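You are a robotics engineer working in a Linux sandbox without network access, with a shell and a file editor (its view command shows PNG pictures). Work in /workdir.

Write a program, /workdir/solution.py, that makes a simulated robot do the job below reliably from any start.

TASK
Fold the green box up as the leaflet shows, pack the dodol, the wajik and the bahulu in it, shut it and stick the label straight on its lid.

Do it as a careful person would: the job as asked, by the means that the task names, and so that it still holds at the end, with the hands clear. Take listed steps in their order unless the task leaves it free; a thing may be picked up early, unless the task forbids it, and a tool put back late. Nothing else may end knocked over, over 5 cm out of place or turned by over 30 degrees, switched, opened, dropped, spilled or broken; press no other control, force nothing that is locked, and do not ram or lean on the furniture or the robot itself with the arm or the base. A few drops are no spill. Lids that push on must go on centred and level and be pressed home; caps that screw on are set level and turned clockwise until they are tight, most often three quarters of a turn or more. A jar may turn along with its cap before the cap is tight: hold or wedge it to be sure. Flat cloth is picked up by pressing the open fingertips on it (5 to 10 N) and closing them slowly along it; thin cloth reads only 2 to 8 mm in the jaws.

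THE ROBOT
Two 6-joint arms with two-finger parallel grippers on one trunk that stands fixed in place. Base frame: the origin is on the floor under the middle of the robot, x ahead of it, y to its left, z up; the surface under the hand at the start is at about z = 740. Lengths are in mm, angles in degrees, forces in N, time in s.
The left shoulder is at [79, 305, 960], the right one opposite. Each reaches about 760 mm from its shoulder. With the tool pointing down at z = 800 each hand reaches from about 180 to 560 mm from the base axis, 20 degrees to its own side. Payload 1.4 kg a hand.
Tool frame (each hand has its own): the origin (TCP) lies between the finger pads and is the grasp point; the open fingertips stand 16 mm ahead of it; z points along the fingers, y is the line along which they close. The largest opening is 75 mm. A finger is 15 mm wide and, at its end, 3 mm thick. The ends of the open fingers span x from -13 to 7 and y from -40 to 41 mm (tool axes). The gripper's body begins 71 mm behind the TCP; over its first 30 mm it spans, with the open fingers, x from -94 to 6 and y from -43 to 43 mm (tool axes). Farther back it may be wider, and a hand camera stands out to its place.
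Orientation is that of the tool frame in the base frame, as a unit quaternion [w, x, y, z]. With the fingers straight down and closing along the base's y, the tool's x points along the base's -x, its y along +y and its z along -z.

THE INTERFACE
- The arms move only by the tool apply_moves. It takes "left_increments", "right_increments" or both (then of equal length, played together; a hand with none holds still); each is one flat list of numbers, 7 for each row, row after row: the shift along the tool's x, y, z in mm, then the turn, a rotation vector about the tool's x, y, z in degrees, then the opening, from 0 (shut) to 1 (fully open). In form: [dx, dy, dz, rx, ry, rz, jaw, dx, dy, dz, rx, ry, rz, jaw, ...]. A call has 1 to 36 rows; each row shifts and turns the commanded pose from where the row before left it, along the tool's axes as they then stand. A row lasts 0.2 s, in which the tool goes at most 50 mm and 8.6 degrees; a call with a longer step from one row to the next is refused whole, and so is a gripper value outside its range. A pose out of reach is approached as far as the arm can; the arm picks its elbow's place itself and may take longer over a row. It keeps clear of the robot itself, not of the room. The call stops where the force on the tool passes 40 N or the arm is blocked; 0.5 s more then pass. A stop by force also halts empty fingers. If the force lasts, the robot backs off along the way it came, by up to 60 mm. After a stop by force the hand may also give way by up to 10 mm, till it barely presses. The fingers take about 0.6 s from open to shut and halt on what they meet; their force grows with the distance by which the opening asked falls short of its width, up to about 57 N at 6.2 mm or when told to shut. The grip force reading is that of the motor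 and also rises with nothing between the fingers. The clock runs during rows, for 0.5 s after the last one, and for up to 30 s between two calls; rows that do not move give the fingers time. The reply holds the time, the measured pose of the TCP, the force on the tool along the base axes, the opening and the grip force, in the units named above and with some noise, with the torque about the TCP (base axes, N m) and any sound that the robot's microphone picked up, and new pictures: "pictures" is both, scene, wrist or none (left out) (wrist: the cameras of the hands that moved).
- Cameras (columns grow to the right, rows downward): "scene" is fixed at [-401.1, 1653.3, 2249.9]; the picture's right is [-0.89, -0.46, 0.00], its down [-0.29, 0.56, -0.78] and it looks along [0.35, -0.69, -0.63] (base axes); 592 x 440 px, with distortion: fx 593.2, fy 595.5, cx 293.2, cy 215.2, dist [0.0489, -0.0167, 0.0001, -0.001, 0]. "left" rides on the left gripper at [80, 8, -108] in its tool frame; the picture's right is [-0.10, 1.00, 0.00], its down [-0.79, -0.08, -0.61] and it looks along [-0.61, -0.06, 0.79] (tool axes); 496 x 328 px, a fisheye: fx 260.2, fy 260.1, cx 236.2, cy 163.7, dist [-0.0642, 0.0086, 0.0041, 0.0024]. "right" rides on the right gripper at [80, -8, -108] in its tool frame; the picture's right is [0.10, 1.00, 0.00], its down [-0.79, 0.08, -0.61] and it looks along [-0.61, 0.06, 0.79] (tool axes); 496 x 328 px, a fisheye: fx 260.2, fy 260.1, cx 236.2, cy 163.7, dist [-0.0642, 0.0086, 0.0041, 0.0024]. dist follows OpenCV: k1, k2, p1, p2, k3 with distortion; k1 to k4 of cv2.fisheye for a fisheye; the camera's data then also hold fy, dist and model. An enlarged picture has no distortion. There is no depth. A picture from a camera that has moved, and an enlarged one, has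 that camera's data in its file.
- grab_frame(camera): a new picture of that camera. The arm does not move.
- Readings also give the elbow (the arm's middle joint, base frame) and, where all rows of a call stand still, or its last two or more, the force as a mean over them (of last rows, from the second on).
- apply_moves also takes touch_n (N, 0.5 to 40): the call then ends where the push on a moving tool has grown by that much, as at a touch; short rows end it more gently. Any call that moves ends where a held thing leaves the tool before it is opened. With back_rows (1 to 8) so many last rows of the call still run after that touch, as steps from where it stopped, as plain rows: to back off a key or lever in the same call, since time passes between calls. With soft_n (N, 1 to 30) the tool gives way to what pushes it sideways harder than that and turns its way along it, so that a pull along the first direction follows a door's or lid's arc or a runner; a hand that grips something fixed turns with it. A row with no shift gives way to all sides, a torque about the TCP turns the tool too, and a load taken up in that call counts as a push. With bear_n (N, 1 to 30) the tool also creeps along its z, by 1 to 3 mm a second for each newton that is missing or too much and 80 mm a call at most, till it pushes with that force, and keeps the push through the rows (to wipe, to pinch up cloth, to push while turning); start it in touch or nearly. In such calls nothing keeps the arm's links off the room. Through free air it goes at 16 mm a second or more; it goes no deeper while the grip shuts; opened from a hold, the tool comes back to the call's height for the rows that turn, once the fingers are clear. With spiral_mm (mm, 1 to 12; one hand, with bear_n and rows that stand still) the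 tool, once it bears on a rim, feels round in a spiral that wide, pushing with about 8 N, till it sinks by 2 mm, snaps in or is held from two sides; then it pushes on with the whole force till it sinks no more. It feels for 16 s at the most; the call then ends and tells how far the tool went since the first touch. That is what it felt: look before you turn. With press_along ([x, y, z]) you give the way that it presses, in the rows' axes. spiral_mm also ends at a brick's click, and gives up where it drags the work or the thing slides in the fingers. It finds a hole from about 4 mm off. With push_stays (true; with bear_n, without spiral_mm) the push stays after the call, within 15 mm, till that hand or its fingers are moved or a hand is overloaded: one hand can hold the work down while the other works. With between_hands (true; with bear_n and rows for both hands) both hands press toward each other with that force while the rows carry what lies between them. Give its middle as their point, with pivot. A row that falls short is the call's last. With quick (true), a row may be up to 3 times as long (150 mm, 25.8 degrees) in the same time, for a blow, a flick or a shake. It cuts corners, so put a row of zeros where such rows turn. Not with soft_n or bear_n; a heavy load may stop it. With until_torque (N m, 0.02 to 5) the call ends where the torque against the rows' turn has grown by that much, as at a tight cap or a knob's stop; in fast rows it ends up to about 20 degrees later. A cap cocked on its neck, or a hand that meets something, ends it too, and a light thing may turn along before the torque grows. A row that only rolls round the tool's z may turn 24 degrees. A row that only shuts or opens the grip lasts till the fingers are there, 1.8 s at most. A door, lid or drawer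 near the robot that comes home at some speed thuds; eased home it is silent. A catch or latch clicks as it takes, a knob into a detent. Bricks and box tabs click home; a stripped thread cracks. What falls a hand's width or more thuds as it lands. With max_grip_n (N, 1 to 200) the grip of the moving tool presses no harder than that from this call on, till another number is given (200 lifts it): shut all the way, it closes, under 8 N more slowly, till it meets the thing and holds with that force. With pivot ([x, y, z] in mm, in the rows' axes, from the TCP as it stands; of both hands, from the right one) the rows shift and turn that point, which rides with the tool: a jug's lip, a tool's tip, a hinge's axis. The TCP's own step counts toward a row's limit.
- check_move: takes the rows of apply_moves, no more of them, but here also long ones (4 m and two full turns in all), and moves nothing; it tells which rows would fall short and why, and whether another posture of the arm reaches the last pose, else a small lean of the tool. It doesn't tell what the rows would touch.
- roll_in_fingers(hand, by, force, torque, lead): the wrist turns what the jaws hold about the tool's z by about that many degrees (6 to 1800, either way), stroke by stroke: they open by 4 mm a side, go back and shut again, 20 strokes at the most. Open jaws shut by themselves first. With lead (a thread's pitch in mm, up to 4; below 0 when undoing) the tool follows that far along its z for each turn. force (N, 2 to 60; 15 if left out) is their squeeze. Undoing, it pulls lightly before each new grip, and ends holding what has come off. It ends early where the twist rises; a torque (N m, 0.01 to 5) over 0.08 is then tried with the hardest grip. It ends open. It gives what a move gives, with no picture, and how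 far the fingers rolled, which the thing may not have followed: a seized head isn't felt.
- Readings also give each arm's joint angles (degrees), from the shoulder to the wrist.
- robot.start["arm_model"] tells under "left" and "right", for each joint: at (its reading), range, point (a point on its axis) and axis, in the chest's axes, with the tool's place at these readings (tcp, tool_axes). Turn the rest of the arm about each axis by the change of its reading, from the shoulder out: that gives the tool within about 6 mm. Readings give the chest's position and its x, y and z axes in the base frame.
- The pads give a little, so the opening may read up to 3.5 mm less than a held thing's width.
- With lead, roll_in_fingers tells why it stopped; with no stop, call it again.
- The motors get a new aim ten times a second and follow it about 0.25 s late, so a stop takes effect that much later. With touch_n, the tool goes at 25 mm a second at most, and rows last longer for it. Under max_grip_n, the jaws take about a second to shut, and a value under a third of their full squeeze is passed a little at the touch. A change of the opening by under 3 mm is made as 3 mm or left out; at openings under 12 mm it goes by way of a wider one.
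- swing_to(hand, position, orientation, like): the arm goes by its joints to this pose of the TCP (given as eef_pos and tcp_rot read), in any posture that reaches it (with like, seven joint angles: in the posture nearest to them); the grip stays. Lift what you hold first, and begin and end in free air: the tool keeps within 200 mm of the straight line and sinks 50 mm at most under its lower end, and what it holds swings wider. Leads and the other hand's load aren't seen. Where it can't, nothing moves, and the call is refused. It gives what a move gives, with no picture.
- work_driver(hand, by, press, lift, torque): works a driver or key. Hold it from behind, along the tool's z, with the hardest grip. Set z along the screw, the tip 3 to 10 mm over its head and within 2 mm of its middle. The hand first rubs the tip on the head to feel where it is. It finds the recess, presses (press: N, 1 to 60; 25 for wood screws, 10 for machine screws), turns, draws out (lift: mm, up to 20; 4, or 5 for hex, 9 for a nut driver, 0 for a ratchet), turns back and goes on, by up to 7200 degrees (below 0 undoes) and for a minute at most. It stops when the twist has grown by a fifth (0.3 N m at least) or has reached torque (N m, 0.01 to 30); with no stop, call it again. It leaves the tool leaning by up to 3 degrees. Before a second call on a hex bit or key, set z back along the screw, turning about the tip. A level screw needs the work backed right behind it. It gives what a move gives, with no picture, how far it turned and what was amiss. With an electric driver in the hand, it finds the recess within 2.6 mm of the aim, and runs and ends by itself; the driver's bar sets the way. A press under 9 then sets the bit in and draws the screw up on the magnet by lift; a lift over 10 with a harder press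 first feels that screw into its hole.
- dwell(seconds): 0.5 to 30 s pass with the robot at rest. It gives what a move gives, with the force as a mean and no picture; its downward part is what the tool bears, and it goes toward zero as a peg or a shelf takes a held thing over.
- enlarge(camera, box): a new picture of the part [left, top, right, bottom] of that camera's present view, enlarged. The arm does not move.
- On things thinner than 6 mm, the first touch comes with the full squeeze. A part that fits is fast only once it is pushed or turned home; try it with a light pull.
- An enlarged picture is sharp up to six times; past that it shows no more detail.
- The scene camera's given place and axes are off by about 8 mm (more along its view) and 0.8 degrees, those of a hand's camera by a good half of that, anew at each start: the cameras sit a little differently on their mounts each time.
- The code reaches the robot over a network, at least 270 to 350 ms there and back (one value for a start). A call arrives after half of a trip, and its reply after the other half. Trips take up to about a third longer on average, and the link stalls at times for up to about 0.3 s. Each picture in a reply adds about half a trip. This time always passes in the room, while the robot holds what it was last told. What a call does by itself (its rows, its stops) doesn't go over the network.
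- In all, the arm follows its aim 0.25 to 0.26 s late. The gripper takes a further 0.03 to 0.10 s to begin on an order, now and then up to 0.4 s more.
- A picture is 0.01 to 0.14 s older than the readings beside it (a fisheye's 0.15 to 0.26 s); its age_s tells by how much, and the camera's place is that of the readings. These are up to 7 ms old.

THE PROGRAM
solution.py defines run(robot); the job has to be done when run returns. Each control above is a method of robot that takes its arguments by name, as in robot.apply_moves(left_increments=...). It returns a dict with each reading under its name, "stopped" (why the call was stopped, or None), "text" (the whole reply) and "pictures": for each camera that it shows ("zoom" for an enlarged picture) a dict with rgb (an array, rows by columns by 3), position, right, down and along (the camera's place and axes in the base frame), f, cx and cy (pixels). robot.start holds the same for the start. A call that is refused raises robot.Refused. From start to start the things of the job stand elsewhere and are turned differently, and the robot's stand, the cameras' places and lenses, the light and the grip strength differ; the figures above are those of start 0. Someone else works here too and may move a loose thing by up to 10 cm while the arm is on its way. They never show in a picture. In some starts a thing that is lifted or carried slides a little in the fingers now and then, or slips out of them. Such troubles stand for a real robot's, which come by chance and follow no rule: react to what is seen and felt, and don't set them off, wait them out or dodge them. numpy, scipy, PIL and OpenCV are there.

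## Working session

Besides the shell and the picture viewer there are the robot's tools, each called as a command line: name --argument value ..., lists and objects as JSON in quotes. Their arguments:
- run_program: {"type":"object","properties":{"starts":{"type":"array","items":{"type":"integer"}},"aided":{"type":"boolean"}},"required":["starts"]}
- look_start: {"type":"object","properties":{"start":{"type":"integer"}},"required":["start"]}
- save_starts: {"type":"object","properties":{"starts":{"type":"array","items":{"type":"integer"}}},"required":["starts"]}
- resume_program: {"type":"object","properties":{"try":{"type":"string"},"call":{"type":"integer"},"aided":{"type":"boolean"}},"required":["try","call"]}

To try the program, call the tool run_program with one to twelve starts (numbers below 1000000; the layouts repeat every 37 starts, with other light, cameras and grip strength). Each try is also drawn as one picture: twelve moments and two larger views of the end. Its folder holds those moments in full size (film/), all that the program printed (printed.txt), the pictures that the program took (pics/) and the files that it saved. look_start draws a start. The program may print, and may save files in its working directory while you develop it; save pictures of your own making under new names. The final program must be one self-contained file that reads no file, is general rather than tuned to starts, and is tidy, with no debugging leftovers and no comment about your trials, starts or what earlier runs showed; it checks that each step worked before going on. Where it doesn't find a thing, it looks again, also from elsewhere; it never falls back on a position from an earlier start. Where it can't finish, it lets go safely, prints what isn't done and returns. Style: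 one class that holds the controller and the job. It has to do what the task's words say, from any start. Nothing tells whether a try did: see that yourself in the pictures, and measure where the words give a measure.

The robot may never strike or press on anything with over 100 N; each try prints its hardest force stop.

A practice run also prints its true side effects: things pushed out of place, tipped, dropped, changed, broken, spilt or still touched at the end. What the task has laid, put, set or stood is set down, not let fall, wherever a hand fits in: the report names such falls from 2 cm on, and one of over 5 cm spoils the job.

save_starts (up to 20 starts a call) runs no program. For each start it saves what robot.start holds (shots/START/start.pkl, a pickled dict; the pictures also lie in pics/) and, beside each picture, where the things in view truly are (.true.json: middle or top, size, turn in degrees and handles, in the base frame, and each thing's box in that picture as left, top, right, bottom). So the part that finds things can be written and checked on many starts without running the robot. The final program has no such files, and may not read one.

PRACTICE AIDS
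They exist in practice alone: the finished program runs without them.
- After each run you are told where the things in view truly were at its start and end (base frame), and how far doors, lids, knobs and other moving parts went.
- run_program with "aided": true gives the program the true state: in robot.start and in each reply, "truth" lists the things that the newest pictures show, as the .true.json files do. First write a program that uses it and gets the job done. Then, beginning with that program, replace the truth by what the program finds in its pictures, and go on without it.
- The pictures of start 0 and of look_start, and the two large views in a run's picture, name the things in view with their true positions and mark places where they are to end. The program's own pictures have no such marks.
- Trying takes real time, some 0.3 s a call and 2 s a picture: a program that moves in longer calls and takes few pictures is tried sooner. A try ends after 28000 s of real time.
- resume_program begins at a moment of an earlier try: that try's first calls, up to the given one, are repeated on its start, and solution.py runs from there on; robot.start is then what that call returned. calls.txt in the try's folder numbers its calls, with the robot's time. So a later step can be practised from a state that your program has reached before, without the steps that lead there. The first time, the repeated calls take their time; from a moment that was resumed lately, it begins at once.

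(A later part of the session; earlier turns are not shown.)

```bash
cd /workdir && awk '/=== roll right/{n++} n>=2' runs/047_start27/out.txt | grep -v "KEY\|^steps" | cut -c1-260 | head -60
```

```text
=== roll right by right t=1385.3 cost -70 along [-3.   6.9 -6.5] box [ 423.8   66.5 -116.1] 
  look right [515] hits 109 0.68 misfit 1 place [ 423.7   66.7 -116. ]  rt=2(47)~2.5 ri=68(25)~2.4 0.5s
[519] over t=1405.4 | r tip[158.4  46.7  36.3] err[ 75.   15.5 -25.7] F[10.2  0.4  4.5] w63.2 g4 | l tip[-121.2    1.3   39.6] err[-26.2   1.3  -2.4] F[-4.7 -0.9  3.9] w2.3 g50 B414,15,742,-113,1 lbe=78.2 lfe=61.0 liw=65.2 lwt=30.8 rbe=72.4 rfe=75.7 riw=15.8 r
[521] down t=1409.5 | r tip[161.4  37.6  21. ] err[82.7  6.5 -7.4] F[7.8 2.2 4.9] w40.9 g6 | l tip[-129.     0.3   40.1] err[-34.    0.3  -1.9] F[-5.4 -1.   6. ] w2.3 g50 B414,26,742,-114,1 lbe=78.2 lfe=61.0 liw=63.6 lwt=34.5 rbe=52.3 rfe=75.2 riw=15.6 row=14.
[523] squeeze t=1412.5 | r tip[175.1  32.6  13.4] err[80.6  6.1 -6.7] F[6.8 4.4 5.9] w3.2 g15 | l tip[-134.5   -1.8   39.5] err[-39.5  -1.8  -2.5] F[-6.  -1.9  5.1] w2.3 g50 B416,33,742,-114,0 lbe=78.2 lfe=61.0 liw=58.6 lwt=41.0 rbe=59.9 rfe=38.6 riw=6.4 rwt=1
[525] leave t=1416.2 | r tip[112.   32.7  94.3] err[17.2  5.9 -0.8] F[ 1.6  0.7 -0.6] w28.1 g1 | l tip[-131.2   -1.9   39.1] err[-36.2  -1.9  -2.9] F[-5.3 -0.7  7.1] w2.3 g50 B415,29,750,-114,5 lfe=61.1 liw=66.0 low=4.8 lwt=32.8 rbe=86.5 rfe=85.4 riw=-1.7 rlw=
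  look right [528] hits 164 0.66 misfit 4 place [ 430.    64.5 -113.9] NEW front=78(83)~0.8 back=79(84)~1.3 rbe=81(76)~7.0 ro=47(46)~1.1 rt=2(55)~3.0 ri=68(17)~12.0 0.5s
  look right [530] hits 232 0.71 misfit 5 place [ 430.7   64.7 -113.5]  front=77(83)~0.4 back=78(84)~1.0 rbe=81(76)~7.0 ro=36(34)~0.5 rt=10(56)~2.8 ri=62(18)~2.7 0.8s
   INSPECT True {'left front ear': (90, 69), 'left outer': (90, 18), 'left inner': (100, 72)}
=== slide by front by right t=1428.6 cost -33 along [  0.   0. -10.] box [ 430.7   64.7 -113.5] to [ 410.2   63.3 -105.5]
  look right [534] hits 287 0.67 misfit 9 place [ 431.9   63.9 -113.7]  rbe=81(75)~0.9 rt=10(56)~2.4 ri=63(18)~2.6 0.8s
[535] pinch t=1435.5 | r tip[ 72.4 -53.5  32.7] err[ 0.3 -1.3 -0.4] F[ 2.4 -0.3  2. ] w2.0 g50 B425,55,744,-115,2 bw=79.5 fw=87.3 lfe=69.4 l=10.6 rbe=74.8 rfe=77.7 riw=17.8 rlw=-1.3 row=26.8 rwt=55.8
[537] leave t=1439.6 | r tip[ 73.8 -54.1  87.6] err[ 1.8  0.  -1.7] F[-0.1 -0.  -0.7] w34.2 g0 B408,52,741,-107,0 bw=79.5 fw=83.5 l=10.6 rbe=74.7 rfe=74.2 riw=17.8 rlw=-1.3 row=22.8 rwt=55.8 tf=3.7
  look right [538] hits 186 0.58 misfit 0 place [ 414.5   62.8 -106.2] NEW front=83(84)~0.4 rbe=81(75)~1.0 rt=10(56)~3.0 ri=63(18)~3.9 2.6s
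=== raise right by right t=1439.6 cost -58 along [ 3.1  6.4 -7. ] box [ 414.5   62.8 -106.2] 
  look right [541] hits 195 0.73 misfit 2 place [ 415.6   62.3 -106.3]  rbe=81(75)~1.4 rt=11(56)~2.4 ri=63(18)~2.5 0.2s
[545] pinch t=1457.1 | r tip[150.6  24.   55.6] err[ 2.5 -3.9 -6.5] F[ 2.1 -0.4  1.1] w2.0 g50 | l tip[-97.8 -25.3  19.1] err[ -2.8 -25.3 -22.9] F[-0.5  0.2  1.7] w0.0 g37 B408,50,742,-108,0 lbe=78.0 lfe=40.4 liw=70.2 low=12.4 lwt=44.9 rbe=74.6 rfe=74.0 riw=25
[546] over t=1461.1 | r tip[77.7 17.  86. ] err[-13.4  -7.1 -12.7] F[ 1.9 -0.7 -0.5] w2.0 g50 | l tip[-96.5 -31.8  15.2] err[ -1.5 -31.8 -26.8] F[ 0.3 -0.1  0. ] w0.0 g37 B422,122,748,-108,3 bw=79.5 fw=70.6 lbe=78.0 lfe=57.9 rbe=74.6 rfe=74.0 riw=12.2 rlw=-1.3
[551] leave t=1471.5 | r tip[126.5  22.4 136.6] err[ 0.7 -1.6 -2.5] F[-0.2  0.1 -1. ] w34.2 g0 | l tip[-97.2 -32.8  14.7] err[ -2.2 -32.8 -27.3] F[-0.2  0.4  0. ] w0.0 g38 B411,71,741,-107,0 fw=70.6 lbe=78.0 lfe=57.9 liw=70.2 low=16.1 lwt=44.9 rbe=74.6 riw=13.
  look right [554] hits 123 0.52 misfit 1 place [ 416.    80.8 -105.6] NEW front=84(71)~1.9 rbe=81(75)~2.5 ro=38(34)~0.9 rt=12(49)~2.5 ri=65(14)~2.4 1.5s
   INSPECT True {'left front ear': (90, 58), 'left outer': (90, 16), 'left inner': (100, 70), 'right inner': (65, 14)}
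SNAG no step can be done with the box where it is
  look left [558] hits 282 0.62 misfit 1 place [ 416.8   80.1 -106.1] NEW front=81(71)~0.9 rbe=80(75)~1.3 rt=7(49)~2.4 ri=59(14)~2.3 1.6s
  look left [561] hits 218 0.55 misfit 5 place [ 417.4   79.6 -106.1]  front=81(71)~0.9 rbe=78(75)~0.8 rt=7(49)~2.3 ri=57(14)~2.2 2.6s
  look right [564] hits 192 0.57 misfit 8 place [ 416.9   80.3 -106. ]  front=80(71)~1.2 rfe=70(74)~1.2 rbe=78(75)~1.2 ro=36(32)~0.7 rt=6(49)~2.3 ri=54(14)~2.2 0.9s
   INSPECT True {'front': (80, 71), 'left front ear': (90, 58), 'left outer': (90, 16), 'left inner': (100, 70)}
=== raise right by right t=1504.7 cost -51 along [ 4.5  6.4 -6.2] box [ 416.9   80.3 -106. ] 
  look right [567] hits 243 0.67 misfit 9 place [ 416.8   80.  -105.9]  rfe=71(74)~1.6 ro=37(32)~0.8 rt=7(49)~2.3 ri=55(14)~2.2 0.7s
[571] pinch t=1525.4 | r tip[137.5 -21.8  51.4] err[  2.1  -4.7 -17.3] F[-1.4  0.4 -0.1] w2.0 g50 | l tip[-96.1 -27.8  18.7] err[ -1.1 -27.8 -23.3] F[ 0.1 -0.4  0.5] w0.0 g39 B412,80,742,-107,0 lbe=77.9 lfe=57.9 liw=70.8 low=12.8 lwt=45.1 rbe=74.5 rfe=74.1 riw
[572] over t=1529.7 | r tip[ 79.7 -28.4  72.2] err[ -6.5  -6.7 -15.3] F[ 3.7 -0.2  1.4] w2.0 g50 | l tip[-95.8 -33.2  15.6] err[ -0.8 -33.2 -26.4] F[ 0.8 -1.5  0.9] w0.0 g38 B423,141,745,-106,2 bw=79.2 fw=70.4 lbe=77.9 lfe=57.9 low=14.5 rbe=74.5 rfe=74.1 riw=1
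[577] leave t=1540.0 | r tip[120.1 -21.6 127.2] err[-1.1 -0.3 -0.3] F[-0.9 -0.6 -1. ] w34.2 g0 | l tip[-96.1 -33.6  15.2] err[ -1.1 -33.6 -26.8] F[ 0.1 -0.2  0.9] w0.0 g38 B415,98,741,-107,0 fw=70.4 lbe=77.9 lfe=57.9 liw=70.8 low=14.7 lwt=45.1 rfe=74.0 riw=15.
  look right [580] hits 223 0.59 misfit 0 place [ 421.4  106.6 -105.4] NEW rfe=71(74)~2.5 ro=33(32)~2.6 rt=7(50)~3.0 ri=55(15)~3.3 0.9s
   INSPECT True {'left front ear': (90, 58), 'left outer': (90, 15), 'left inner': (100, 71)}
SNAG no step can be done with the box where it is
  look left [585] hits 306 0.71 misfit 1 place [ 420.8  106.2 -105.3] NEW rt=8(50)~2.3 ri=57(15)~2.2 0.4s
  look left [588] hits 279 0.64 misfit 2 place [ 420.4  106.8 -105.3]  rt=9(50)~2.2 ri=58(15)~2.2 0.3s
   INSPECT True {'left front ear': (90, 58), 'left outer': (90, 15), 'left inner': (100, 71)}
=== raise right by right t=1565.7 cost -55 along [ 4.   6.4 -6.6] box [ 420.4  106.8 -105.3] 
  look right [592] hits 271 0.72 misfit 2 place [ 420.2  106.9 -105.2]  rt=9(50)~2.3 ri=57(15)~2.2 0.7s
[596] pinch t=1588.5 | r tip[140.6 -23.3  48.9] err[  1.   -5.9 -18.9] F[-1.5 -0.8 -0.4] w2.0 g50 | l tip[-91.6 -28.1  19. ] err[  3.4 -28.1 -23. ] F[-0.6  0.4  0.9] w0.0 g39 B417,106,742,-106,0 lbe=77.9 lfe=57.9 liw=70.8 low=13.0 lwt=45.1 rbe=74.5 rfe=74.0 ri
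[597] over t=1592.5 | r tip[ 76.7 -29.9  70.2] err[ -7.4  -6.9 -17. ] F[1.5 0.5 1.1] w2.0 g50 | l tip[-89.9 -34.6  14.8] err[  5.1 -34.6 -27.2] F[ 0.3 -0.7 -0.7] w0.0 g39 B428,169,746,-106,3 bw=78.5 fw=70.1 lbe=77.9 lfe=57.9 low=17.0 rbe=74.5 rfe=74.0 riw=13.6
[602] leave t=1602.9 | r tip[119.2 -24.  124.3] err[ 0.6 -1.3 -3.3] F[ 0.3 -0.2 -1. ] w34.2 g0 | l tip[-90.7 -35.   14.7] err[  4.3 -35.  -27.3] F[-0.3  0.6 -0.4] w0.0 g39 B418,123,741,-106,0 fw=70.1 lbe=77.9 lfe=58.0 liw=70.8 low=17.1 lwt=45.1 rfe=73.9 riw=15
  look right [605] hits 232 0.62 misfit 1 place [ 424.   130.9 -105.1] NEW ro=32(33)~2.1 rt=9(50)~3.0 ri=57(15)~3.3 0.5s
   INSPECT True {'left front ear': (90, 58), 'left outer': (90, 17), 'left inner': (100, 71)}
SNAG no step can be done with the box where it is
  look left [610] hits 275 0.68 misfit 0 place [ 422.7  131.3 -104.7] NEW rt=10(50)~2.3 ri=58(15)~2.2 3.5s
  look left [612] hits 256 0.77 misfit 2 place [ 423.4  132.2 -104.9]  rt=10(50)~2.2 ri=58(15)~2.2 1.9s
  look right [615] hits 280 0.60 misfit 2 place [ 423.9  131.9 -105. ]  rt=10(50)~3.0 ri=58(15)~3.2 0.5s
   INSPECT True {'left front ear': (90, 58), 'left outer': (90, 17), 'left inner': (100, 71)}
=== raise right by right t=1629.1 cost -52 along [ 3.9  6.4 -6.6] box [ 423.9  131.9 -105. ] 
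  look right [618] hits 251 0.67 misfit 5 place [ 423.4  131.9 -105. ]  rt=10(50)~2.2 ri=58(15)~2.2 0.4s
[622] pinch t=1645.7 | r tip[143.  -24.   48.3] err[  2.2  -5.9 -20.2] F[-1.3  0.5 -0.6] w2.0 g50 | l tip[-91.9 -27.9  19.1] err[  3.1 -27.9 -22.9] F[-0.2 -0.9  0.5] w0.0 g39 B418,129,742,-106,0 lbe=77.8 lfe=57.9 liw=72.0 low=12.8 lwt=46.2 rbe=74.4 rfe=73.9 ri
[623] over t=1649.7 | r tip[ 77.6 -31.5  69.2] err[ -7.7  -7.9 -17.9] F[2.5 0.5 0.4] w2.0 g50 | l tip[-88.8 -34.2  15.5] err[  6.2 -34.2 -26.5] F[-0.3 -0.1  1.5] w0.0 g38 B430,194,745,-106,2 bw=77.6 fw=69.9 lbe=77.8 lfe=57.9 low=18.0 rbe=74.4 rfe=73.9 riw=13.8
[628] leave t=1660.0 | r tip[118.9 -23.7 124.9] err[-0.9 -0.5 -2.7] F[ 0.4  0.2 -1.4] w34.2 g0 | l tip[-89.4 -34.7  15. ] err[  5.6 -34.7 -27. ] F[ 0.5 -0.7 -0.2] w0.0 g38 B421,149,741,-106,0 fw=69.9 lbe=77.8 lfe=58.0 liw=71.7 low=17.9 lwt=46.2 rfe=73.9 riw=15
  look right [631] hits 249 0.67 misfit 1 place [ 426.4  157.2 -104.8] NEW ro=31(31)~2.2 rt=10(51)~3.0 ri=58(16)~3.2 0.5s
   INSPECT True {'left front ear': (90, 58), 'left outer': (90, 18), 'left inner': (100, 72)}
=== slide by front by left t=1671.6 cost -33 along [  0.   0. -10.] box [ 426.4  157.2 -104.8] to [386.2 175.7 -96.8]
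  look left [635] hits 268 0.80 misfit 3 place [ 425.   158.1 -104.9]  rt=11(51)~2.3 ri=58(16)~2.3 0.2s
[636] pinch t=1679.1 | l tip[ 44.  -53.9  30.5] err[-0.4  1.5 -4.4] F[ 0.2 -1.   1.8] w2.0 g50 B422,147,742,-107,0 bw=76.9 fw=89.8 lfe=57.3 l=10.4 rbe=74.4 rfe=73.4 riw=15.7 rlw=-1.3 row=11.2 rwt=51.1
[638] leave t=1683.6 | l tip[ 42.2 -51.9  86.8] err[-2.8  2.2  1.5] F[ 0.2 -0.5 -1.7] w34.2 g0 B393,164,741,-99,0 bw=75.9 fw=83.5 lfe=57.9 l=10.3 rbe=74.4 rfe=72.8 riw=15.7 rlw=-1.3 row=18.9 rwt=51.1
```

```bash
cd /workdir && cat > an49.py <<'E'
import re,glob
for f in sorted(glob.glob('runs/04[567]_start*/out.txt')):
    L=open(f).read().split('\n')
    blocks=[];
    for l in L:
        if l.startswith('==='): blocks.append([l])
        elif blocks: blocks[-1].append(l)
    out=[]
    for b in blocks:
        m=re.match(r'=== (raise|roll) (left|right) by (\w)',b[0])
        if not m: continue
        s=m[2][0]; oh='l' if m[3]=='r' else 'r'
        first=next((l for l in b if re.match(r'\[\d+\] (pinch|over)',l)),None)
        if not first: continue
        ws=[x[1] for l in b for x in [re.search(r'\| %s tip.*? w([\d.]+) g'%oh,l)] if x]
        if m[1]=='raise':
            e={k:re.search(' %s%s=([-\d.]+)'%(s,k),first) for k in('be','fe')}
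            look=next((l for l in b if 'look' in l),'')
            est=re.findall(r'%s[bf]e=\d+\(\d+\)'%s,look)
            out.append('raise '+s+' '+'/'.join('%.0f'%float(v[1]) if v else '?' for v in e.values())+' '+' '.join(est)+' w'+(ws[0] if ws else ''))
        else: out.append('roll '+s+' w'+(ws[0]+'..'+ws[-1] if ws else ''))
    print(f[5:-8].replace('_start','/'),' | '.join(out)[:260])
E
python3 an49.py; awk '/=== roll left/{n++} n>=1' runs/047_start27/out.txt | grep -v "KEY\|^steps" | grep "look\|===\|INSPECT\|^\[.*\(over\|leave\)" | cut -c1-330 | head -34
```

```text
045/38 raise r 74/71  w0.0 | roll r w0.0..0.0 | roll r w45.2..45.2 | roll r w70.2..70.2 | roll r w45.2..45.2 | raise l ?/78  w9.0 | raise l ?/78 lfe=75(78) w9.0 | roll l w8.6..8.6
045/41 raise l 74/70  w69.4 | roll l w44.8..45.1 | raise r 78/72  w8.6 | roll r w8.6..45.4
045/43 raise r 78/72  w0.0
045/47 raise l 67/72  w69.4 | roll l w69.2..69.2 | raise r 60/69  w8.7 | raise r 69/70 rfe=67(76) rbe=58(69) w8.7 | roll r w8.7..45.6
045/48 raise l 75/73  w69.8 | roll l w69.8..69.8 | raise r 76/75  w8.6 | roll r w8.6..45.8
045/49 raise l 77/60  w69.4 | roll l w69.2..69.4 | raise l 72/60 lfe=56(60) w0.0 | roll l w0.0..0.0 | roll l w0.0..0.0 | raise r 74/74  w8.7 | roll r w8.7..49.3
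045/53 raise l 75/72 lfe=69(72) w69.8 | roll l w69.8..69.9 | raise r 74/75 rfe=71(75) w8.7 | roll r w8.6..48.9
045/54 raise l 78/72  w69.9 | roll l w69.7..69.7 | raise r 76/76  w8.7 | roll r w8.7..45.6
045/55 raise l 72/75  w0.0 | roll l w69.6..69.9 | raise r ?/73 rfe=70(73) w8.7 | roll r w8.7..45.6
045/57 raise l 77/73  w0.0 | roll l w0.0..0.0 | raise r 70/71  w8.6 | roll r w8.6..45.6
045/62 raise r 78/74  w69.8 | raise r 78/76 rbe=75(78) w45.1 | roll r w69.8..70.1 | raise l 78/75  w9.0 | roll l w9.0..9.0
045/63 raise l 77/76  w0.0 | roll l w0.0..0.0 | raise r 75/76  w8.6 | roll r w8.6..47.6
046/45 raise l 74/71 lfe=68(71) w0.0 | roll l w69.4..69.4 | raise r 69/73 rfe=66(73) w8.7 | roll r w8.7..45.6
046/51 raise l 75/69  w69.7 | roll l w44.7..45.0 | raise r 60/77  w8.8 | raise r 60/78  w8.6 | raise r 76/83 rfe=76(85) rbe=59(80) w8.6 | raise r 60/78 rbe=78(60) w8.6 | raise r 61/78  w1.8 | raise r 60/77  w0.0 | raise r 60/77  w0.0 | raise r 59/77  w0.0 | raise r ?
046/56 raise r 74/75  w0.0 | roll r w69.7..69.7 | raise l 67/74  w8.7 | roll l w8.7..8.7
046/75 raise l 69/70  w70.0 | raise l 69/71  w0.0 | raise l 69/71 lfe=75(71) w0.0 | roll l w70.0..70.0 | roll l w70.0..70.0 | raise r 73/71  w8.8 | roll r w8.8..45.6
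046/76 
046/77 raise l 72/76  w0.0 | roll l w69.8..69.8 | raise r 74/72 rfe=69(72) w8.6 | roll r w8.6..45.6
046/79 raise l 75/72  w69.5 | roll l w69.5..69.5 | raise r 73/72  w8.7 | roll r w8.7..45.8
046/80 raise r 66/68  w69.9 | raise l 70/76  w0.0 | roll l w44.5..44.7 | raise r 66/68  w8.7 | roll r w8.7..45.6
046/81 raise l 75/76  w69.9 | roll l w69.9..69.9 | raise r 75/70  w8.7 | roll r w8.7..8.6
046/85 raise l 75/73  w70.1 | roll l w70.1..70.1 | raise r 66/75 rbe=63(66) w8.6 | roll r w8.6..45.4
046/86 
046/87 raise l 78/72  w0.0 | raise l 78/77  w0.0 | roll l w69.7..69.5 | roll l w0.0..0.0 | raise r 78/77  w8.7 | roll r w8.7..45.6
047/112 raise l 74/73 lfe=69(73) w0.0 | roll l w69.9..70.0 | roll l w0.0..0.0 | roll l w0.0..0.0 | roll l w70.0..70.6 | roll l w69.9..69.9
047/122 raise l 77/73  w0.0 | roll l w69.7..69.7 | raise r 66/71  w8.7 | roll r w8.7..45.6
047/27 raise l 78/76  w0.0 | roll l w69.9..69.9 | raise r 61/75  w8.7 | raise r 68/75  w8.7 | roll r w8.7..8.7 | roll r w2.3..2.3 | raise r 75/74 rbe=81(75) w0.0 | raise r 74/74 rfe=71(74) w0.0 | raise r 74/74  w0.0 | raise r 74/74  w0.0 | raise r 74/73  w2.0 | roll 
047/28 raise l 76/74 lfe=70(74) w69.6 | roll l w69.6..69.9 | raise r 73/75  w8.7 | roll r w8.7..45.5
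047/29 raise l 76/73  w69.7 | roll l w69.7..69.7 | raise r ?/75 rfe=70(75) w8.6 | roll r w8.7..45.6
047/30 raise l 77/75  w69.6 | roll l w69.6..70.0 | raise r 74/77  w8.8 | roll r w8.8..45.5
047/31 raise l 71/72  w45.1 | roll l w70.0..70.0 | raise r ?/74  w8.6 | roll r w8.6..47.3
047/32 raise l 77/75  w69.8 | roll l w44.8..44.8 | raise r 77/74 rfe=71(74) w8.7 | roll r w8.6..45.6
047/33 raise r 77/73  w0.0 | roll r w0.0..0.0 | raise l 76/72  w8.6 | roll l w8.9..8.6
047/34 raise l 75/79 lfe=75(79) w0.0
047/35 raise l 75/74  w0.0 | roll l w69.7..70.0 | raise r 77/74  w8.6 | roll r w8.6..45.6
047/36 raise l 75/75  w44.9 | roll l w69.9..69.7 | raise r 78/75  w8.8 | roll r w8.7..45.6
=== roll left by left t=949.5 cost -58 along [ 3.   6.9 -6.5] box [ 419.6   46.2 -141.8] 
  look left [339] hits 113 0.82 misfit 1 place [ 419.1   45.4 -141.9]  lid=14(11)~1.3 lbe=82(78)~2.5 lt=-4(-0)~2.4 li=43(40)~2.4 0.5s
[343] over t=974.5 | l tip[-81.9  30.2  60.4] err[ 0.8 -1.5 -1.7] F[-1.   1.2  1.4] w62.1 g0 | r tip[122.2   0.5   3.6] err[2.2 0.5 0.6] F[-0.1 -0.1 20.1] w69.9 g0 B413,35,741,-143,0 lbe=89.9 lfe=89.9 liw=86.6 low=90.3 lwt=10.5 rbe=75.0 rfe=75.4 rwt=0.9
[416] leave t=1182.8 | l tip[-91.5  20.8  86.5] err[ 2.4 -6.4 -8.8] F[-0.3 -0.4 -1.7] w29.9 g0 | r tip[129.5  13.6   4.2] err[-1.1 -3.  -1.4] F[ 2.3  2.  15.8] w69.9 g0 B424,33,741,-143,0 lfe=89.4 liw=100.2 low=89.6 lwt=79.0 rbe=59.5 rfe=75.3 riw=17.2 rwt=-1.2
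  look left [419] hits 181 0.74 misfit 6 place [ 430.2   40.9 -143.1] NEW front=88(83)~0.6 back=86(77)~1.0 rbe=77(60)~2.3 ri=20(17)~2.2 0.5s
   INSPECT True {'right back ear': (77, 60)}
=== slide by front by right t=1192.9 cost -33 along [  0.   0. -10.] box [ 430.2   40.9 -143.1] to [ 429.7   40.6 -135.1]
  look right [425] NONE 0.5s
[428] leave t=1204.8 | r tip[ 74.  -55.7  85. ] err[ 2.  -1.6 -1.9] F[-1.1  0.6 -0.9] w34.2 g0 B420,35,741,-136,0 bw=88.3 fw=90.6 l=9.4 rbe=60.4 rfe=75.3 riw=19.3 rwt=-1.2 tf=4.2
  look right [429] hits 139 0.54 misfit 5 place [ 428.6   43.6 -135.1] NEW front=91(91)~0.9 rbe=76(60)~1.0 2.0s
   INSPECT True {'right back ear': (76, 60)}
=== fold right inner from 84 to 95 by right t=1204.8 cost -23 along [-1.   0.  -9.9] box [ 428.6   43.6 -135.1] 
  look right [432] hits 163 0.74 misfit 3 place [ 428.4   45.  -134.9]  rbe=76(60)~1.5 0.2s
[435] over t=1220.2 | r tip[159.6  -0.   41.8] err[ 2.9  0.1 -1.2] F[ 2.4 -0.3  2.9] w2.3 g41 B424,42,742,-136,0 bw=88.8 fw=90.6 l=10.2 rbe=60.7 rfe=74.9 riw=86.6 rwt=8.8 tf=4.2
[437] leave t=1224.5 | r tip[184.9   1.9  96.5] err[-1.7  2.2  2.9] F[-1.3 -0.2 -0.1] w34.2 g0 B425,43,741,-136,0 bw=88.8 fw=90.6 l=10.2 rbe=60.7 rfe=74.9 riw=42.7 rwt=1.2 tf=4.2
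  look right [438] hits 256 0.73 misfit 1 place [ 433.6   52.9 -134.7] NEW rbe=76(61)~2.5 rt=1(1)~2.7 ri=44(43)~2.9 1.2s
   INSPECT True {'right back ear': (76, 61)}
=== raise right by right t=1224.5 cost -22 along [ 0.   6.4 -7.7] box [ 433.6   52.9 -134.7] 
  look right [442] hits 206 0.62 misfit 1 place [ 433.3   52.9 -134.8]   1.4s
[447] over t=1247.4 | r tip[138.   16.6  57.6] err[ 42.   -5.9 -35.3] F[12.   0.4 -4.6] w2.3 g50 | l tip[-110.6  -20.4   40.4] err[-15.6  -6.4  -1.6] F[-7.3 -1.2  8.1] w9.9 g50 B432,60,748,-136,4 lbe=90.0 lfe=90.0 liw=98.8 low=90.4 lwt=81.6 rbe=63.0 rfe=76.4 riw=59.3 row=16.5 rwt=32.4
  look right [455] hits 168 0.70 misfit 0 place [ 438.8   63.8 -134.9] NEW rbe=58(68)~2.5 ro=9(26)~1.6 rt=2(28)~2.5 ri=59(43)~2.4 1.5s
   INSPECT True {'right inner': (59, 43)}
  look left [460] hits 337 0.79 misfit 1 place [ 441.5   65.6 -135.1] NEW rfe=73(76)~1.1 ro=9(26)~0.6 rt=1(19)~2.4 ri=58(43)~2.6 1.0s
=== slide by right inner by right t=1269.3 cost -33 along [ 1.5  0.  -9.9] box [ 441.5   65.6 -135.1] to [ 421.    65.  -119.1]
  look right [464] hits 169 0.77 misfit 2 place [ 440.8   65.1 -135.2]  rfe=73(76)~1.7 rt=2(19)~2.4 ri=60(43)~2.3 0.4s
[467] leave t=1285.7 | r tip[155.5   0.9  87.1] err[ 1.1  1.  -0.9] F[ 0.2 -0.3  0.2] w34.2 g0 B418,61,741,-121,0 lfe=89.5 liw=105.1 lwt=74.0 rbe=68.0 rfe=75.4 riw=43.0 row=8.8 rwt=19.0
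  look right [468] hits 131 0.77 misfit 1 place [ 423.9   69.4 -119.9] NEW rt=2(19)~2.9 ri=61(43)~2.8 0.3s
=== raise right by right t=1285.7 cost -61 along [ 1.5  0.  -9.9] box [ 423.9   69.4 -119.9] 
  look right [473] hits 153 0.70 misfit 2 place [ 425.    68.9 -120.1]  rt=2(19)~2.5 ri=61(43)~2.4 0.2s
[478] over t=1308.6 | r tip[98.  -3.7 91.6] err[ 5.  -1.5 -0.6] F[ 4.8 -0.8  2. ] w2.0 g50 | l tip[-94.5 -16.   38.6] err[ 0.5 -2.  -3.4] F[-0.1 -1.  10.9] w8.7 g50 B417,61,742,-121,0 lbe=89.5 lfe=89.5 liw=107.7 low=89.9 lwt=72.5 rbe=88.9 riw=4.1 row=85.4 rwt=11.6
[482] leave t=1318.0 | r tip[128.1  -1.7 131.7] err[ 0.6  0.8 -0.9] F[-0.1 -0.3 -0.4] w34.2 g0 | l tip[-94.5 -16.1  38.5] err[ 0.5 -2.1 -3.5] F[ 0.  -1.5  9.2] w8.7 g50 B417,61,741,-122,0 fw=87.4 lbe=89.5 lfe=89.5 liw=107.6 low=90.0 lwt=72.5 riw=24.9 rwt=19.2
  look right [485] NONE 1.4s
  look right [488] hits 226 0.63 misfit 3 place [ 422.7   69.5 -120.4] NEW rfe=73(84)~2.5 rbe=69(84)~2.5 ro=46(48)~1.0 rt=2(19)~2.4 ri=62(25)~2.4 0.8s
   INSPECT True {'right back ear': (69, 84), 'right inner': (62, 25)}
/workdir/an49.py:17: SyntaxWarning: invalid escape sequence '\d'
  e={k:re.search(' %s%s=([-\d.]+)'%(s,k),first) for k in('be','fe')}
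```

```bash
cd /workdir && grep -n "history" src/*.py && cat > e80.py <<'E'
from ed import edit
edit('20_vision.py',
('''        best = max(range(-24, 94, 3) if name == "lid" else range(-45, 115, 3), key=score)
''','''        standing = self.angles[name] > 60 and any(self.angles[ear] > 45 for ear in self.ears(name))
        best = max(range(-24, 94, 3) if name == "lid" else range(45 if standing else -45, 115, 3), key=score)
'''),
('''    def inspect(self, h, after, disturbed=(), mishaps=()):
        """Finds out how the creases stand that a step should have brought to these angles."""
''','''    def inspect(self, h, after, disturbed=(), mishaps=(), elsewhere=False):
        """Finds out how the creases stand that a step should have brought to these angles."""
'''),
('''        for attempt in range(9):
            hand = h if''','''        for attempt in range(elsewhere, 9):
            hand = h if'''))
edit('60_work.py',
('''self.inspect("left", {})''','''self.inspect("left", {}, elsewhere=self.slack > 4)'''))
edit('30_plan.py',
('''        self.move({holder.hand: ways + [press]}, 15, max_grip_n=200)
        job.holding = True
''','''        self.move({holder.hand: ways + [press]}, 15, max_grip_n=200)
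        job.holding = True
        for side in HANDS:
            if side + " outer" in holder.step.touch and self.width(holder.hand) < 5:
                self.doubt_wall(job.step, side)
'''))
edit('40_fold.py',
('''    def side_wall(self, side):
''','''    def doubt_wall(self, step, side):
        """Breaks a step off because a finished side wall no longer feels double, and has that wall looked at instead."""
        self.unsure.update(dict.fromkeys(self.side_wall(side), 7.0))
        step.after, *step.mishaps = ({side + " outer": a, side + " top": 40, side + " inner": 70} for a in (18, 50))
        raise Snag("a side wall has come open")

    def side_wall(self, side):
'''),
('''        step.holds, step.after = dict(over=4), {outer: rest}
''','''        step.holds, step.after, step.disturbs = dict(over=4), {outer: rest}, [name] * int(fold > 52)
'''),
('''            job.step.after = job.step.mishaps = {}
''','''            job.step.after = {side + " back ear": self.angles[side + " back ear"] for side in HANDS if self.angles[side + " outer"] < 20}
            job.step.mishaps, self.history = [dict.fromkeys(job.step.after, 58)], []
'''),
('''self.history.count("push " + ear) > 1 else 62)''','''self.history.count("push " + ear) > 1 else 64)'''))
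edit('01_const.py', ('PATIENCE = 2650','PATIENCE = 3000'))
E
PYTHONPATH=. python3 e80.py && ./mk.sh x2 && cat ckl.py && cat st.sh dr.sh && cat ex/x2.py | head -70
```

```text
src/10_arm.py:18:        self.history = []
src/40_fold.py:454:                 if a[ear] < (57 if begun or self.slack > 4 or self.history.count("push " + ear) > 1 else 62)] for side in flat]
src/40_fold.py:479:        self.history.append(job.step.title)
import sys,glob
_a=sys.argv; sys.argv=_a[:1]
exec(open('/workdir/dry.py').read().split("if __name__")[0]); sys.argv=_a
def ck(run,k):
    global p
    state,start,truth,n=pickle.load(open(glob.glob(f'/workdir/runs/{run}/ck{k}_call*.pkl')[0],'rb'))
    p=Dry.__new__(Dry); p.__dict__.update(state); p.robot=SimpleNamespace(start=start,check_move=lambda **k:{},Refused=KeyError); p.log=[]; p.clock=0; p.ok=False; p.n=0; p.skip=None; p.truth=truth
    vars(p).setdefault("margins", {}); vars(p).setdefault("slack", 0)
    return p
_ck=ck
def ck(run,k):
    p=_ck(run,k)
    for a,b in dict(label_grip=LABEL_GRIP,history=[],unseen=0).items(): vars(p).setdefault(a,b)
    return p
#!/bin/bash
# st.sh start steps: a short stand-in run of solution.py
cd /workdir; cp solution.py /tmp/keep.py; echo "STEPS = ${2:-3}" >> solution.py; timeout 400 python3 sim/go.py $1; cp /tmp/keep.py solution.py
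grep -v '  look' sim/out/run_start$1/out.txt | cut -c1-150 | tail -${3:-6}
#!/bin/bash
# dr.sh "starts" from stop
cd /workdir; python3 -c "print(*$1,sep='\n')" | xargs -P2 -I{} timeout ${T:-240} python3 dry.py "[{}]" $2 $3 > v/dry.txt 2>&1; sort -n v/dry.txt
import glob
def _begin(s, job):
    c = vars(s).setdefault('count', {}); key = job.step.title
    if key.split()[0] in ('roll', 'raise', 'shut', 'lift', 'bend', 'push'): c[key] = c.get(key, 0) + (1 if key[:4] in 'roll shut' else .4)
    g = job.step.goals[job.index, 0]
    say(f"=== {job.step.title} by {job.hand} t={s.reply['t']} cost {job.cost:.0f} along {g[:3, 2] * 10} box {s.box_places[-1]}", 'to %s' % np.r_[job.way[-1, :2, 3], heading(job.way[-1])] if hasattr(job, 'way') else ''); Packer.begin(s, job)
def _play(s, job, phase, **o):
    Packer.play(s, job, phase, **o); phase = phase if isinstance(phase, str) else 'f%.0f' % phase[0]['force'][2]; s.state(phase, job.hand, *([job.holder.hand] if job.holding else []))
    if re.search(SNAP, job.step.title + ':' + phase): zoom(s, s.where(job.hand)[:3, 3], job.step.title + ':' + phase)
def zoom(s, point, tag='', half=46):
    if SIM(s): return
    c = s.robot.start['pictures']['scene']; u, v = np.clip(project(c, carry(inv(camera_pose(c)), point)), 50, (540, 390))
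    r = s.robot.enlarge(camera='scene', box=[int(u - half), int(v - half * .75), int(u + half), int(v + half * .75)])
    im = cv2.resize(r['pictures']['zoom']['rgb'][..., ::-1], (400, 300), interpolation=cv2.INTER_AREA); cv2.putText(im, f'{s.robot.n} {tag}', (4, 14), 0, .45, (0, 255, 255), 1); cv2.imwrite(f'z{s.robot.n:04d}.png', im)
Dev.begin, Dev.play = _begin, _play
SNAP = '^(roll|raise|bend|peel|lay|shut|push the).*:(push|over|down|squeeze|leave|on|off|home|press|away)'
def _recover(s, e): say('SNAG', e); Packer.recover(s, e)
Dev.recover = _recover
def print(*a): pass
def SIM(p): return 'err' in vars(p.robot.r)
def _fit_mount(p, view):
    if not SIM(p): return Packer.fit_mount(p, view)
    h = view.hand; a = p.arms[h]
    a.mean[12:18] = a.learnt[12:18] = p.robot.r.err[h][12:18] + p.random.normal(0, 1, 6) * np.repeat((.08, .5), 3); a.weight[12:18, 12:18] = np.diag(np.repeat((.1, .6), 3) ** -2.)
Dev.fit_mount = _fit_mount
def true_pose_of(p, name, z=TABLE):
    t = p.robot.truth[name]; return vars(p).get('offset', np.eye(4)) @ planar(*t['centre'][:2], t['yaw'], z)
def report_things(p):
    for name, (far, place) in [*p.things.items(), *((k, (0, p.box @ v)) for k, v in p.packed.items())]:
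        key = {'feeder': 'label feeder'}.get(name, name)
        if key in p.robot.truth:
            d = inv(true_pose_of(p, key)) @ place; say(f'   thing {name} far {far:.0f} at {place[:2, 3]} {heading(place):.0f} off {d[:2, 3]} {wrap(2 * heading(d)) / 2:.1f}')
def start_up(p):
    p.get_bearings(); t = p.robot.truth['green box']; p.offset = p.box @ inv(planar(*t['centre'][:2], t['yaw']))
    say('edge', p.table_edge, 'offset', p.offset[:2, 3], heading(p.offset), 't', p.reply['t']); report_things(p)
def checkpoint(p, k):
    if SIM(p):
        v, p.views = p.views, []; log = p.robot.r.__dict__.pop('log', None)
        pickle.dump((p.__dict__ | dict(robot=None), p.robot.r, p.robot.n), open(f'ck{k}.pkl', 'wb')); p.views = v; p.robot.r.log = log
    else: pickle.dump((p.__dict__ | dict(robot=None, views=[]), p.robot.start, p.robot.truth, p.robot.n), open(f'ck{k}_call{p.robot.n}.pkl', 'wb')); p.dump()
def true_place(s):
    M = true_pose_of(s, 'green box'); return np.r_[M[:2, 3], heading(M)]
def TN(n): return 'green box ' + {'front': 'front wall', 'back': 'back wall', 'tuck': 'tuck flap'}.get(n, n.replace('inner', 'inner wall').replace('outer', 'outer wall').replace('top', 'wall top').replace('wing', 'lid wing'))
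def _inspect(s, h, after, *more):
    s.robot.lately = set(); Packer.inspect(s, h, after, *more); ok = s.unseen == 0; off = wrap(s.box_places[-1] - true_place(s))
    fresh = [n for n in list(s.panels)[1:] if TN(n) in s.robot.lately]
    bad = {n: (round(s.angles[n]), round(s.now(n))) for n in fresh if 'top' not in n and abs(s.flap_angle(n) - s.now(n) - (s.now(n.replace('inner', 'top')) if 'inner' in n else 0)) > 9 + 5 * ('wing' in n or 'ear' in n)}
    if norm(off * (1, 1, 3)) > 12 and 'green box' in s.robot.lately: bad['place'] = off
    if bad or not ok: say('   INSPECT', ok, bad)
    if bad and CHEAT:
        s.angles.update({n: s.now(n) for n in fresh}); s.unsure = dict.fromkeys(s.unsure, 2.)
        if 'place' in bad: s.box_places.append(true_place(s)); s.adjust(); s.touched = True; s.look(h)
    return ok
CHEAT = False
def _anchor(s, h):
    a = s.read_pose(h); t = s.reply['t']; Packer.anchor(s, h); say('   ANCHOR', h, s.arms[h].adrift, six(inv(a) @ s.read_pose(h)), s.reply['t'] - t)
Dev.anchor = _anchor
Dev.inspect = _inspect
class Over(BaseException): pass
PATIENCE = 9999
def _persist(s, lack, one_try, tries):
    def f():
        s.k = vars(s).get('k', 0) + 1; checkpoint(s, s.k); say(f'steps {s.k} {lack}')
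        if s.reply['t'] > LIMIT or s.k > STEPS or max([0, *vars(s).get('count', {}).values()]) > REPEAT: raise Over
        try: return one_try()
        except (Snag, Over): raise
        except Exception: say(traceback.format_exc()); s.errors = vars(s).get('errors', 0) + 1; raise Snag('error') if s.errors < 3 else Over
    Packer.persist(s, lack, f, tries)
Dev.persist = _persist
def stages(p):
```

```bash
cd /workdir && sed -i 's/def _inspect(s, h, after, \*more):/def _inspect(s, h, after, *more, **kw):/; s/Packer.inspect(s, h, after, \*more);/Packer.inspect(s, h, after, *more, **kw);/' ex/x2.py && ./mk.sh x2 && grep -n "def inspect" -A12 dry.py | head -40; cat > t90.py <<'E'
exec(open('/workdir/why.py').read())
import re,time,os
def first_after_click(run):
    k=0; clicked=False
    for l in open(f'/workdir/runs/{run}/out.txt'):
        if l.startswith('steps'):
            k=int(l.split()[1])
            if clicked: return k
        if 'click' in l: clicked=True
for run in sys.argv[1:]:
    k=first_after_click(run); p=ck(run,k)
    side=next(s for s in HANDS if p.angles[s+' outer']<20)
    ear=side+' back ear'
    t=time.time()
    # vantage for the ear
    mid=np.mean([carry(p.folded()[n],[*p.panels[n].outline.mean(0),0]) for n in ['floor',ear]],0)
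    ins=[]
    for h in HANDS:
        g,far=p.vantages(h,carry(p.box,mid)); near=np.argsort(far)[:30]
        ins.append(round(max([p.insight(h,g[i],[ear]) for i in near]+[0]),2))
    p.angles[ear]=59; p.history=[]; p.slack=0
    steps=p.folding_steps()
    j=next(filter(None,(p.arrange(s,p.box) for r,s in steps)),None)
    sl=None if j else p.shift_for([s for r,s in steps])
    P(run,k,'insight',ins,[s.title for r,s in steps],'here' if j else 'slide' if sl else 'NONE','%.0fs'%(time.time()-t))
E
(timeout 200 python3 t90.py 047_start27 047_start28 047_start29 047_start30 046_start51 & timeout 200 python3 t90.py 047_start31 047_start32 047_start33 047_start35 047_start36; wait) 2>&1 | tail -20
```

```text
40:    def inspect(s, h, after, *more):
41-        s.clock += 3
42-        if s.ok:
43-            s.angles.update(after)
44-            if s.log[-1]=='liftlid': s.angles['tuck']=7
45-            if s.log[-1]=='pushback': s.angles['lid']=float(os.environ.get('LID',7))
46-            if any('outer' in k and v>85 for k,v in after.items()): s.angles.update({k:90 for k in s.angles if 'ear' in k and k.split()[0] in list(after)[0]},front=88,back=87)
47-            if len(s.log)>1 and s.log[-1]=='makeroom':
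48-                for k,v in s.packed.items(): s.packed[k]=planar(np.sign(v[0,3])*54,3,0,3)
49-            if 'ear' not in s.log[-1] and s.log[-1][0] in '>F': s.box_places.append(s.box_places[-1]+s.random.normal(0,1,3)*(6,6,2))
50-        s.ok=False
51-def load(n, seed=0):
52-    st=pickle.load(open(f'/workdir/shots/{n}/start.pkl','rb')); p=Dry(SimpleNamespace(start=st,check_move=dict,Refused=KeyError)); p.log=[]; p.clock=95; p.ok=False; p.random=np.random.default_rng(seed)
047_start27 27 insight [1.2, 1.2] ['push right back ear'] NONE 4s
047_start28 27 insight [np.float64(1.19), 1.2] ['push right back ear'] NONE 4s
047_start29 31 insight [np.float64(1.06), 1.2] ['push right back ear'] NONE 4s
047_start30 22 insight [1.2, 1.2] ['push right back ear'] NONE 4s
046_start51 22 insight [1.2, 1.2] ['push right back ear'] NONE 4s
047_start31 28 insight [1.2, 1.2] ['push right back ear'] NONE 17s
047_start32 23 insight [np.float64(1.06), 1.2] ['push right back ear'] NONE 3s
047_start33 26 insight [1.2, np.float64(1.16)] ['push left back ear'] NONE 3s
047_start35 19 insight [1.2, 1.2] ['push right back ear'] NONE 3s
047_start36 24 insight [1.2, 1.2] ['push right back ear'] NONE 3s
```

```bash
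cd /workdir && cat > t91.py <<'E'
exec(open('/workdir/why.py').read())
import re,time,os
def first_after_click(run):
    k=0; clicked=False
    for l in open(f'/workdir/runs/{run}/out.txt'):
        if l.startswith('steps'):
            k=int(l.split()[1])
            if clicked: return k
        if 'click' in l: clicked=True
for run in sys.argv[1:]:
    k=first_after_click(run); n0=int(re.search(r'call(\d+)',glob.glob(f'/workdir/runs/{run}/ck{k}_call*.pkl')[0])[1])
    log=pickle.load(open(f'/workdir/runs/{run}/log.pkl','rb'))
    for v in [v for v in log['views'] if n0-6<=v['n']<=n0+22][:5]:
        p=ck(run,k); side=next(s for s in HANDS if p.angles[s+' outer']<20); ear=side+' back ear'
        p.reply={**p.reply,**v['reply']}; p.angles=dict(v['angles']); p.unsure=dict(v['unsure'])
        if ear not in p.unsure or p.angles[side+' outer']>20: continue
        p.unsure[ear]=12.; p.box_places=p.box_places[:-1]+list(v['box']); p.touched=True
        view=Packer.prepare(p,v['h'],v['camera']); a0=p.angles[ear]; ins=p.insight(v['h'],p.where(v['h']),[ear])
        p.remember=lambda *a:None
        f=Packer.look(p,v['h'],view,[{ear:a0},{ear:a0},{ear:58}])
        tr=v['truth'].get('green box '+ear,{}).get('now')
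        P(run,v['n'],'ins %.2f'%ins,'was %.0f true %s'%(a0,tr),f and 'est %.0f ~%.1f seen %d/%d stray %d'%(f.angles[ear],f.doubt[ear],f.seen[ear].sum(),len(f.seen[ear]),f.stray))
E
timeout 200 python3 t91.py 047_start27 046_start51 047_start28 047_start30 047_start32 047_start35 047_start122 046_start85 2>&1 | tail -45
```

```text
047_start27 419 ins 0.22 was 77 true 60.4 None
047_start27 425 ins 0.65 was 77 true 60.4 None
047_start27 429 ins 1.20 was 77 true 60.4 None
047_start27 432 ins 1.20 was 76 true 60.4 est 60 ~1.6 seen 11/25 stray 0
047_start27 438 ins 1.20 was 76 true 60.7 None
046_start51 314 ins 0.16 was 57 true 59.9 est 62 ~3.1 seen 15/20 stray 2
046_start51 320 ins 0.15 was 58 true 59.9 None
046_start51 324 ins 0.29 was 58 true 59.9 None
046_start51 328 ins 1.20 was 58 true 59.9 est 57 ~0.9 seen 18/28 stray 2
046_start51 333 ins 1.20 was 58 true 59.7 None
047_start28 346 ins 0.22 was 73 true 73.3 None
047_start28 352 ins 1.20 was 73 true 73.3 None
047_start28 358 ins 1.20 was 72 true 73.3 None
047_start28 362 ins 1.20 was 72 true 73.3 None
047_start30 329 ins 0.21 was 77 true 74.2 None
047_start30 333 ins 1.20 was 77 true 74.2 None
047_start30 340 ins 1.20 was 73 true 74.2 None
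047_start30 346 ins 0.00 was 71 true 73.8 None
047_start32 319 ins 0.22 was 80 true 77.8 est 85 ~3.0 seen 11/19 stray 0
047_start32 323 ins 1.20 was 81 true 77.8 None
047_start32 330 ins 1.20 was 76 true 77.5 None
047_start32 336 ins 1.20 was 76 true 77.5 None
047_start35 334 ins 0.27 was 81 true 76.8 est 63 ~10.4 seen 4/13 stray 0
047_start35 340 ins 1.20 was 82 true 76.8 None
047_start35 348 ins 1.20 was 76 true 76.8 None
047_start35 351 ins 1.20 was 76 true 76.8 None
047_start122 369 ins 0.22 was 74 true 72.2 est 72 ~3.3 seen 11/17 stray 1
047_start122 373 ins 1.20 was 75 true 72.2 None
047_start122 380 ins 1.20 was 62 true 65.6 None
047_start122 386 ins 1.20 was 63 true 65.6 None
047_start122 390 ins 1.20 was 63 true 65.6 None
046_start85 356 ins 0.20 was 65 true 66.5 est 73 ~3.1 seen 14/20 stray 9
046_start85 362 ins 1.20 was 65 true 66.5 None
046_start85 366 ins 1.20 was 65 true 66.5 None
046_start85 369 ins 1.20 was 65 true 66.5 None
046_start85 374 ins 1.20 was 63 true 66.4 None
```

```bash
cd /workdir && cat > t92.py <<'E'
exec(open('/workdir/t90.py').read().split('for run in')[0])
for run in sys.argv[1:]:
    k=first_after_click(run); p=ck(run,k)
    side=next(s for s in HANDS if p.angles[s+' outer']<20)
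    ear=side+' back ear'
    p.angles[ear]=59; p.history=[]; p.slack=0
    why(p,[(0,p.push_step(ear,pk,10)) for pk in (126,118,112,100)])
E
timeout 100 python3 t92.py 047_start27 047_start30 2>&1 | cut -c1-420; sed -n 1,200p src/15_room.py | grep -n "def slabs" -A22
```

```text
box [ 430.   41. -143.] edge 288 {'front': 88, 'back': 86, 'lid': 13, 'left front ear': 90, 'left back ear': 90, 'left outer': 90, 'left top': 80, 'left inner': 100, 'right front ear': 74, 'right back ear': 59, 'right inner': 20} {'roll left': 1}
  0 push right back ear ok [0, 0] {'l': {'right wing': -3, 'right front ear': -3}, 'r': {'right wing': -3, 'right front ear': -3}} here [0, 0] holders [375, 375] arr False
  0 push right back ear ok [0, 0] {'l': {'right front ear': -4}, 'r': {'right front ear': -4}} here [0, 0] holders [374, 374] arr False
  0 push right back ear ok [0, 0] {'l': {'right wing': -1, 'right front ear': 0}, 'r': {'right front ear': -4}} here [0, 0] holders [375, 375] arr False
  0 push right back ear ok [3, 0] {'l': {'right front ear': 3}, 'r': {'right wing': -2}} here [0, 0] holders [380, 380] arr False
  grips [('slide by front', [2, 7]), ('slide by right inner', [0, 0]), ('slide by right inner', [0, 1]), ('slide by right inner', [0, 0]), ('slide by right inner', [0, 1]), ('slide by left outer', [2, 0])]
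  map 3139 3131
box [486. -28. -71.] edge 282 {'front': 88, 'back': 87, 'tuck': 5, 'left front ear': 90, 'left back ear': 90, 'left outer': 90, 'left top': 80, 'left inner': 100, 'right front ear': 74, 'right back ear': 59, 'right inner': 20} {'roll left': 1}
  0 push right back ear ok [0, 0] {'l': {'right wing': 1, 'right front ear': 0}, 'r': {'right wing': 1, 'right front ear': 0}} here [0, 0] holders [462, 462] arr False
  0 push right back ear ok [0, 0] {'l': {'right wing': 1, 'right front ear': 0}, 'r': {'right wing': 1, 'right front ear': 0}} here [0, 0] holders [468, 468] arr False
  0 push right back ear ok [0, 0] {'l': {'right wing': 1, 'right front ear': 0}, 'r': {'right wing': 1, 'right front ear': 0}} here [0, 0] holders [474, 474] arr False
  0 push right back ear ok [2, 2] {'l': {}, 'r': {}} here [0, 0] holders [474, 474] arr False
  grips [('slide by front', [6, 21]), ('slide by right inner', [0, 0]), ('slide by right inner', [0, 0]), ('slide by right inner', [0, 1]), ('slide by right inner', [0, 1]), ('slide by left outer', [5, 5])]
  map 2785 2782
48:    def slabs(self, angles=None, place=np.eye(4)):
49-        """The panels that stand off the table and the sweets in the box, as slabs (pose, low corner, high corner)."""
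50-        return {**{name: (place @ fold, np.r_[panel.outline.min(0), 0] + 18 * Y * ("wing" in name),
51-                           np.r_[panel.outline.max(0), 2 * HALF_CARD])
52-                   for (name, panel), fold in zip(self.panels.items(), self.folded(angles).values())
53-                   if (panel.outline @ fold[2, :2]).max() + fold[2, 3] > 8},
54-                **{name: block(place @ spot, SWEET) for name, spot in self.packed.items()}}
55-
56-    def box_slabs(self):
57-        return self.slabs(place=self.box) if self.box_places else {}
58-
59-    def gap(self, centres, slabs, touch=()):
60-        """What balls have to spare from slabs. The fingers may come nearer, and may touch some."""
61-        is_finger = np.arange(centres.shape[-2]) < len(self.fingers)
62-        spare, gaps = self.radii[:len(is_finger)] + np.where(is_finger, 2, 7), np.full(centres.shape[:-2], 99.0)
63-        for name, (place, low, high) in slabs.items():
64-            first = len(self.fingers) if name in touch else 0
65-            distance = box_distance(carry(inv(place), centres[..., first:, :]), low, high)
66-            gaps = np.minimum(gaps, (distance - spare[first:]).min(-1))
67-        return gaps
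68-
69-    def room(self, body, touch=()):
70-        """What an arm has to spare from the robot's trunk and mast, its own shoulder, the table and the things that stand about."""
```

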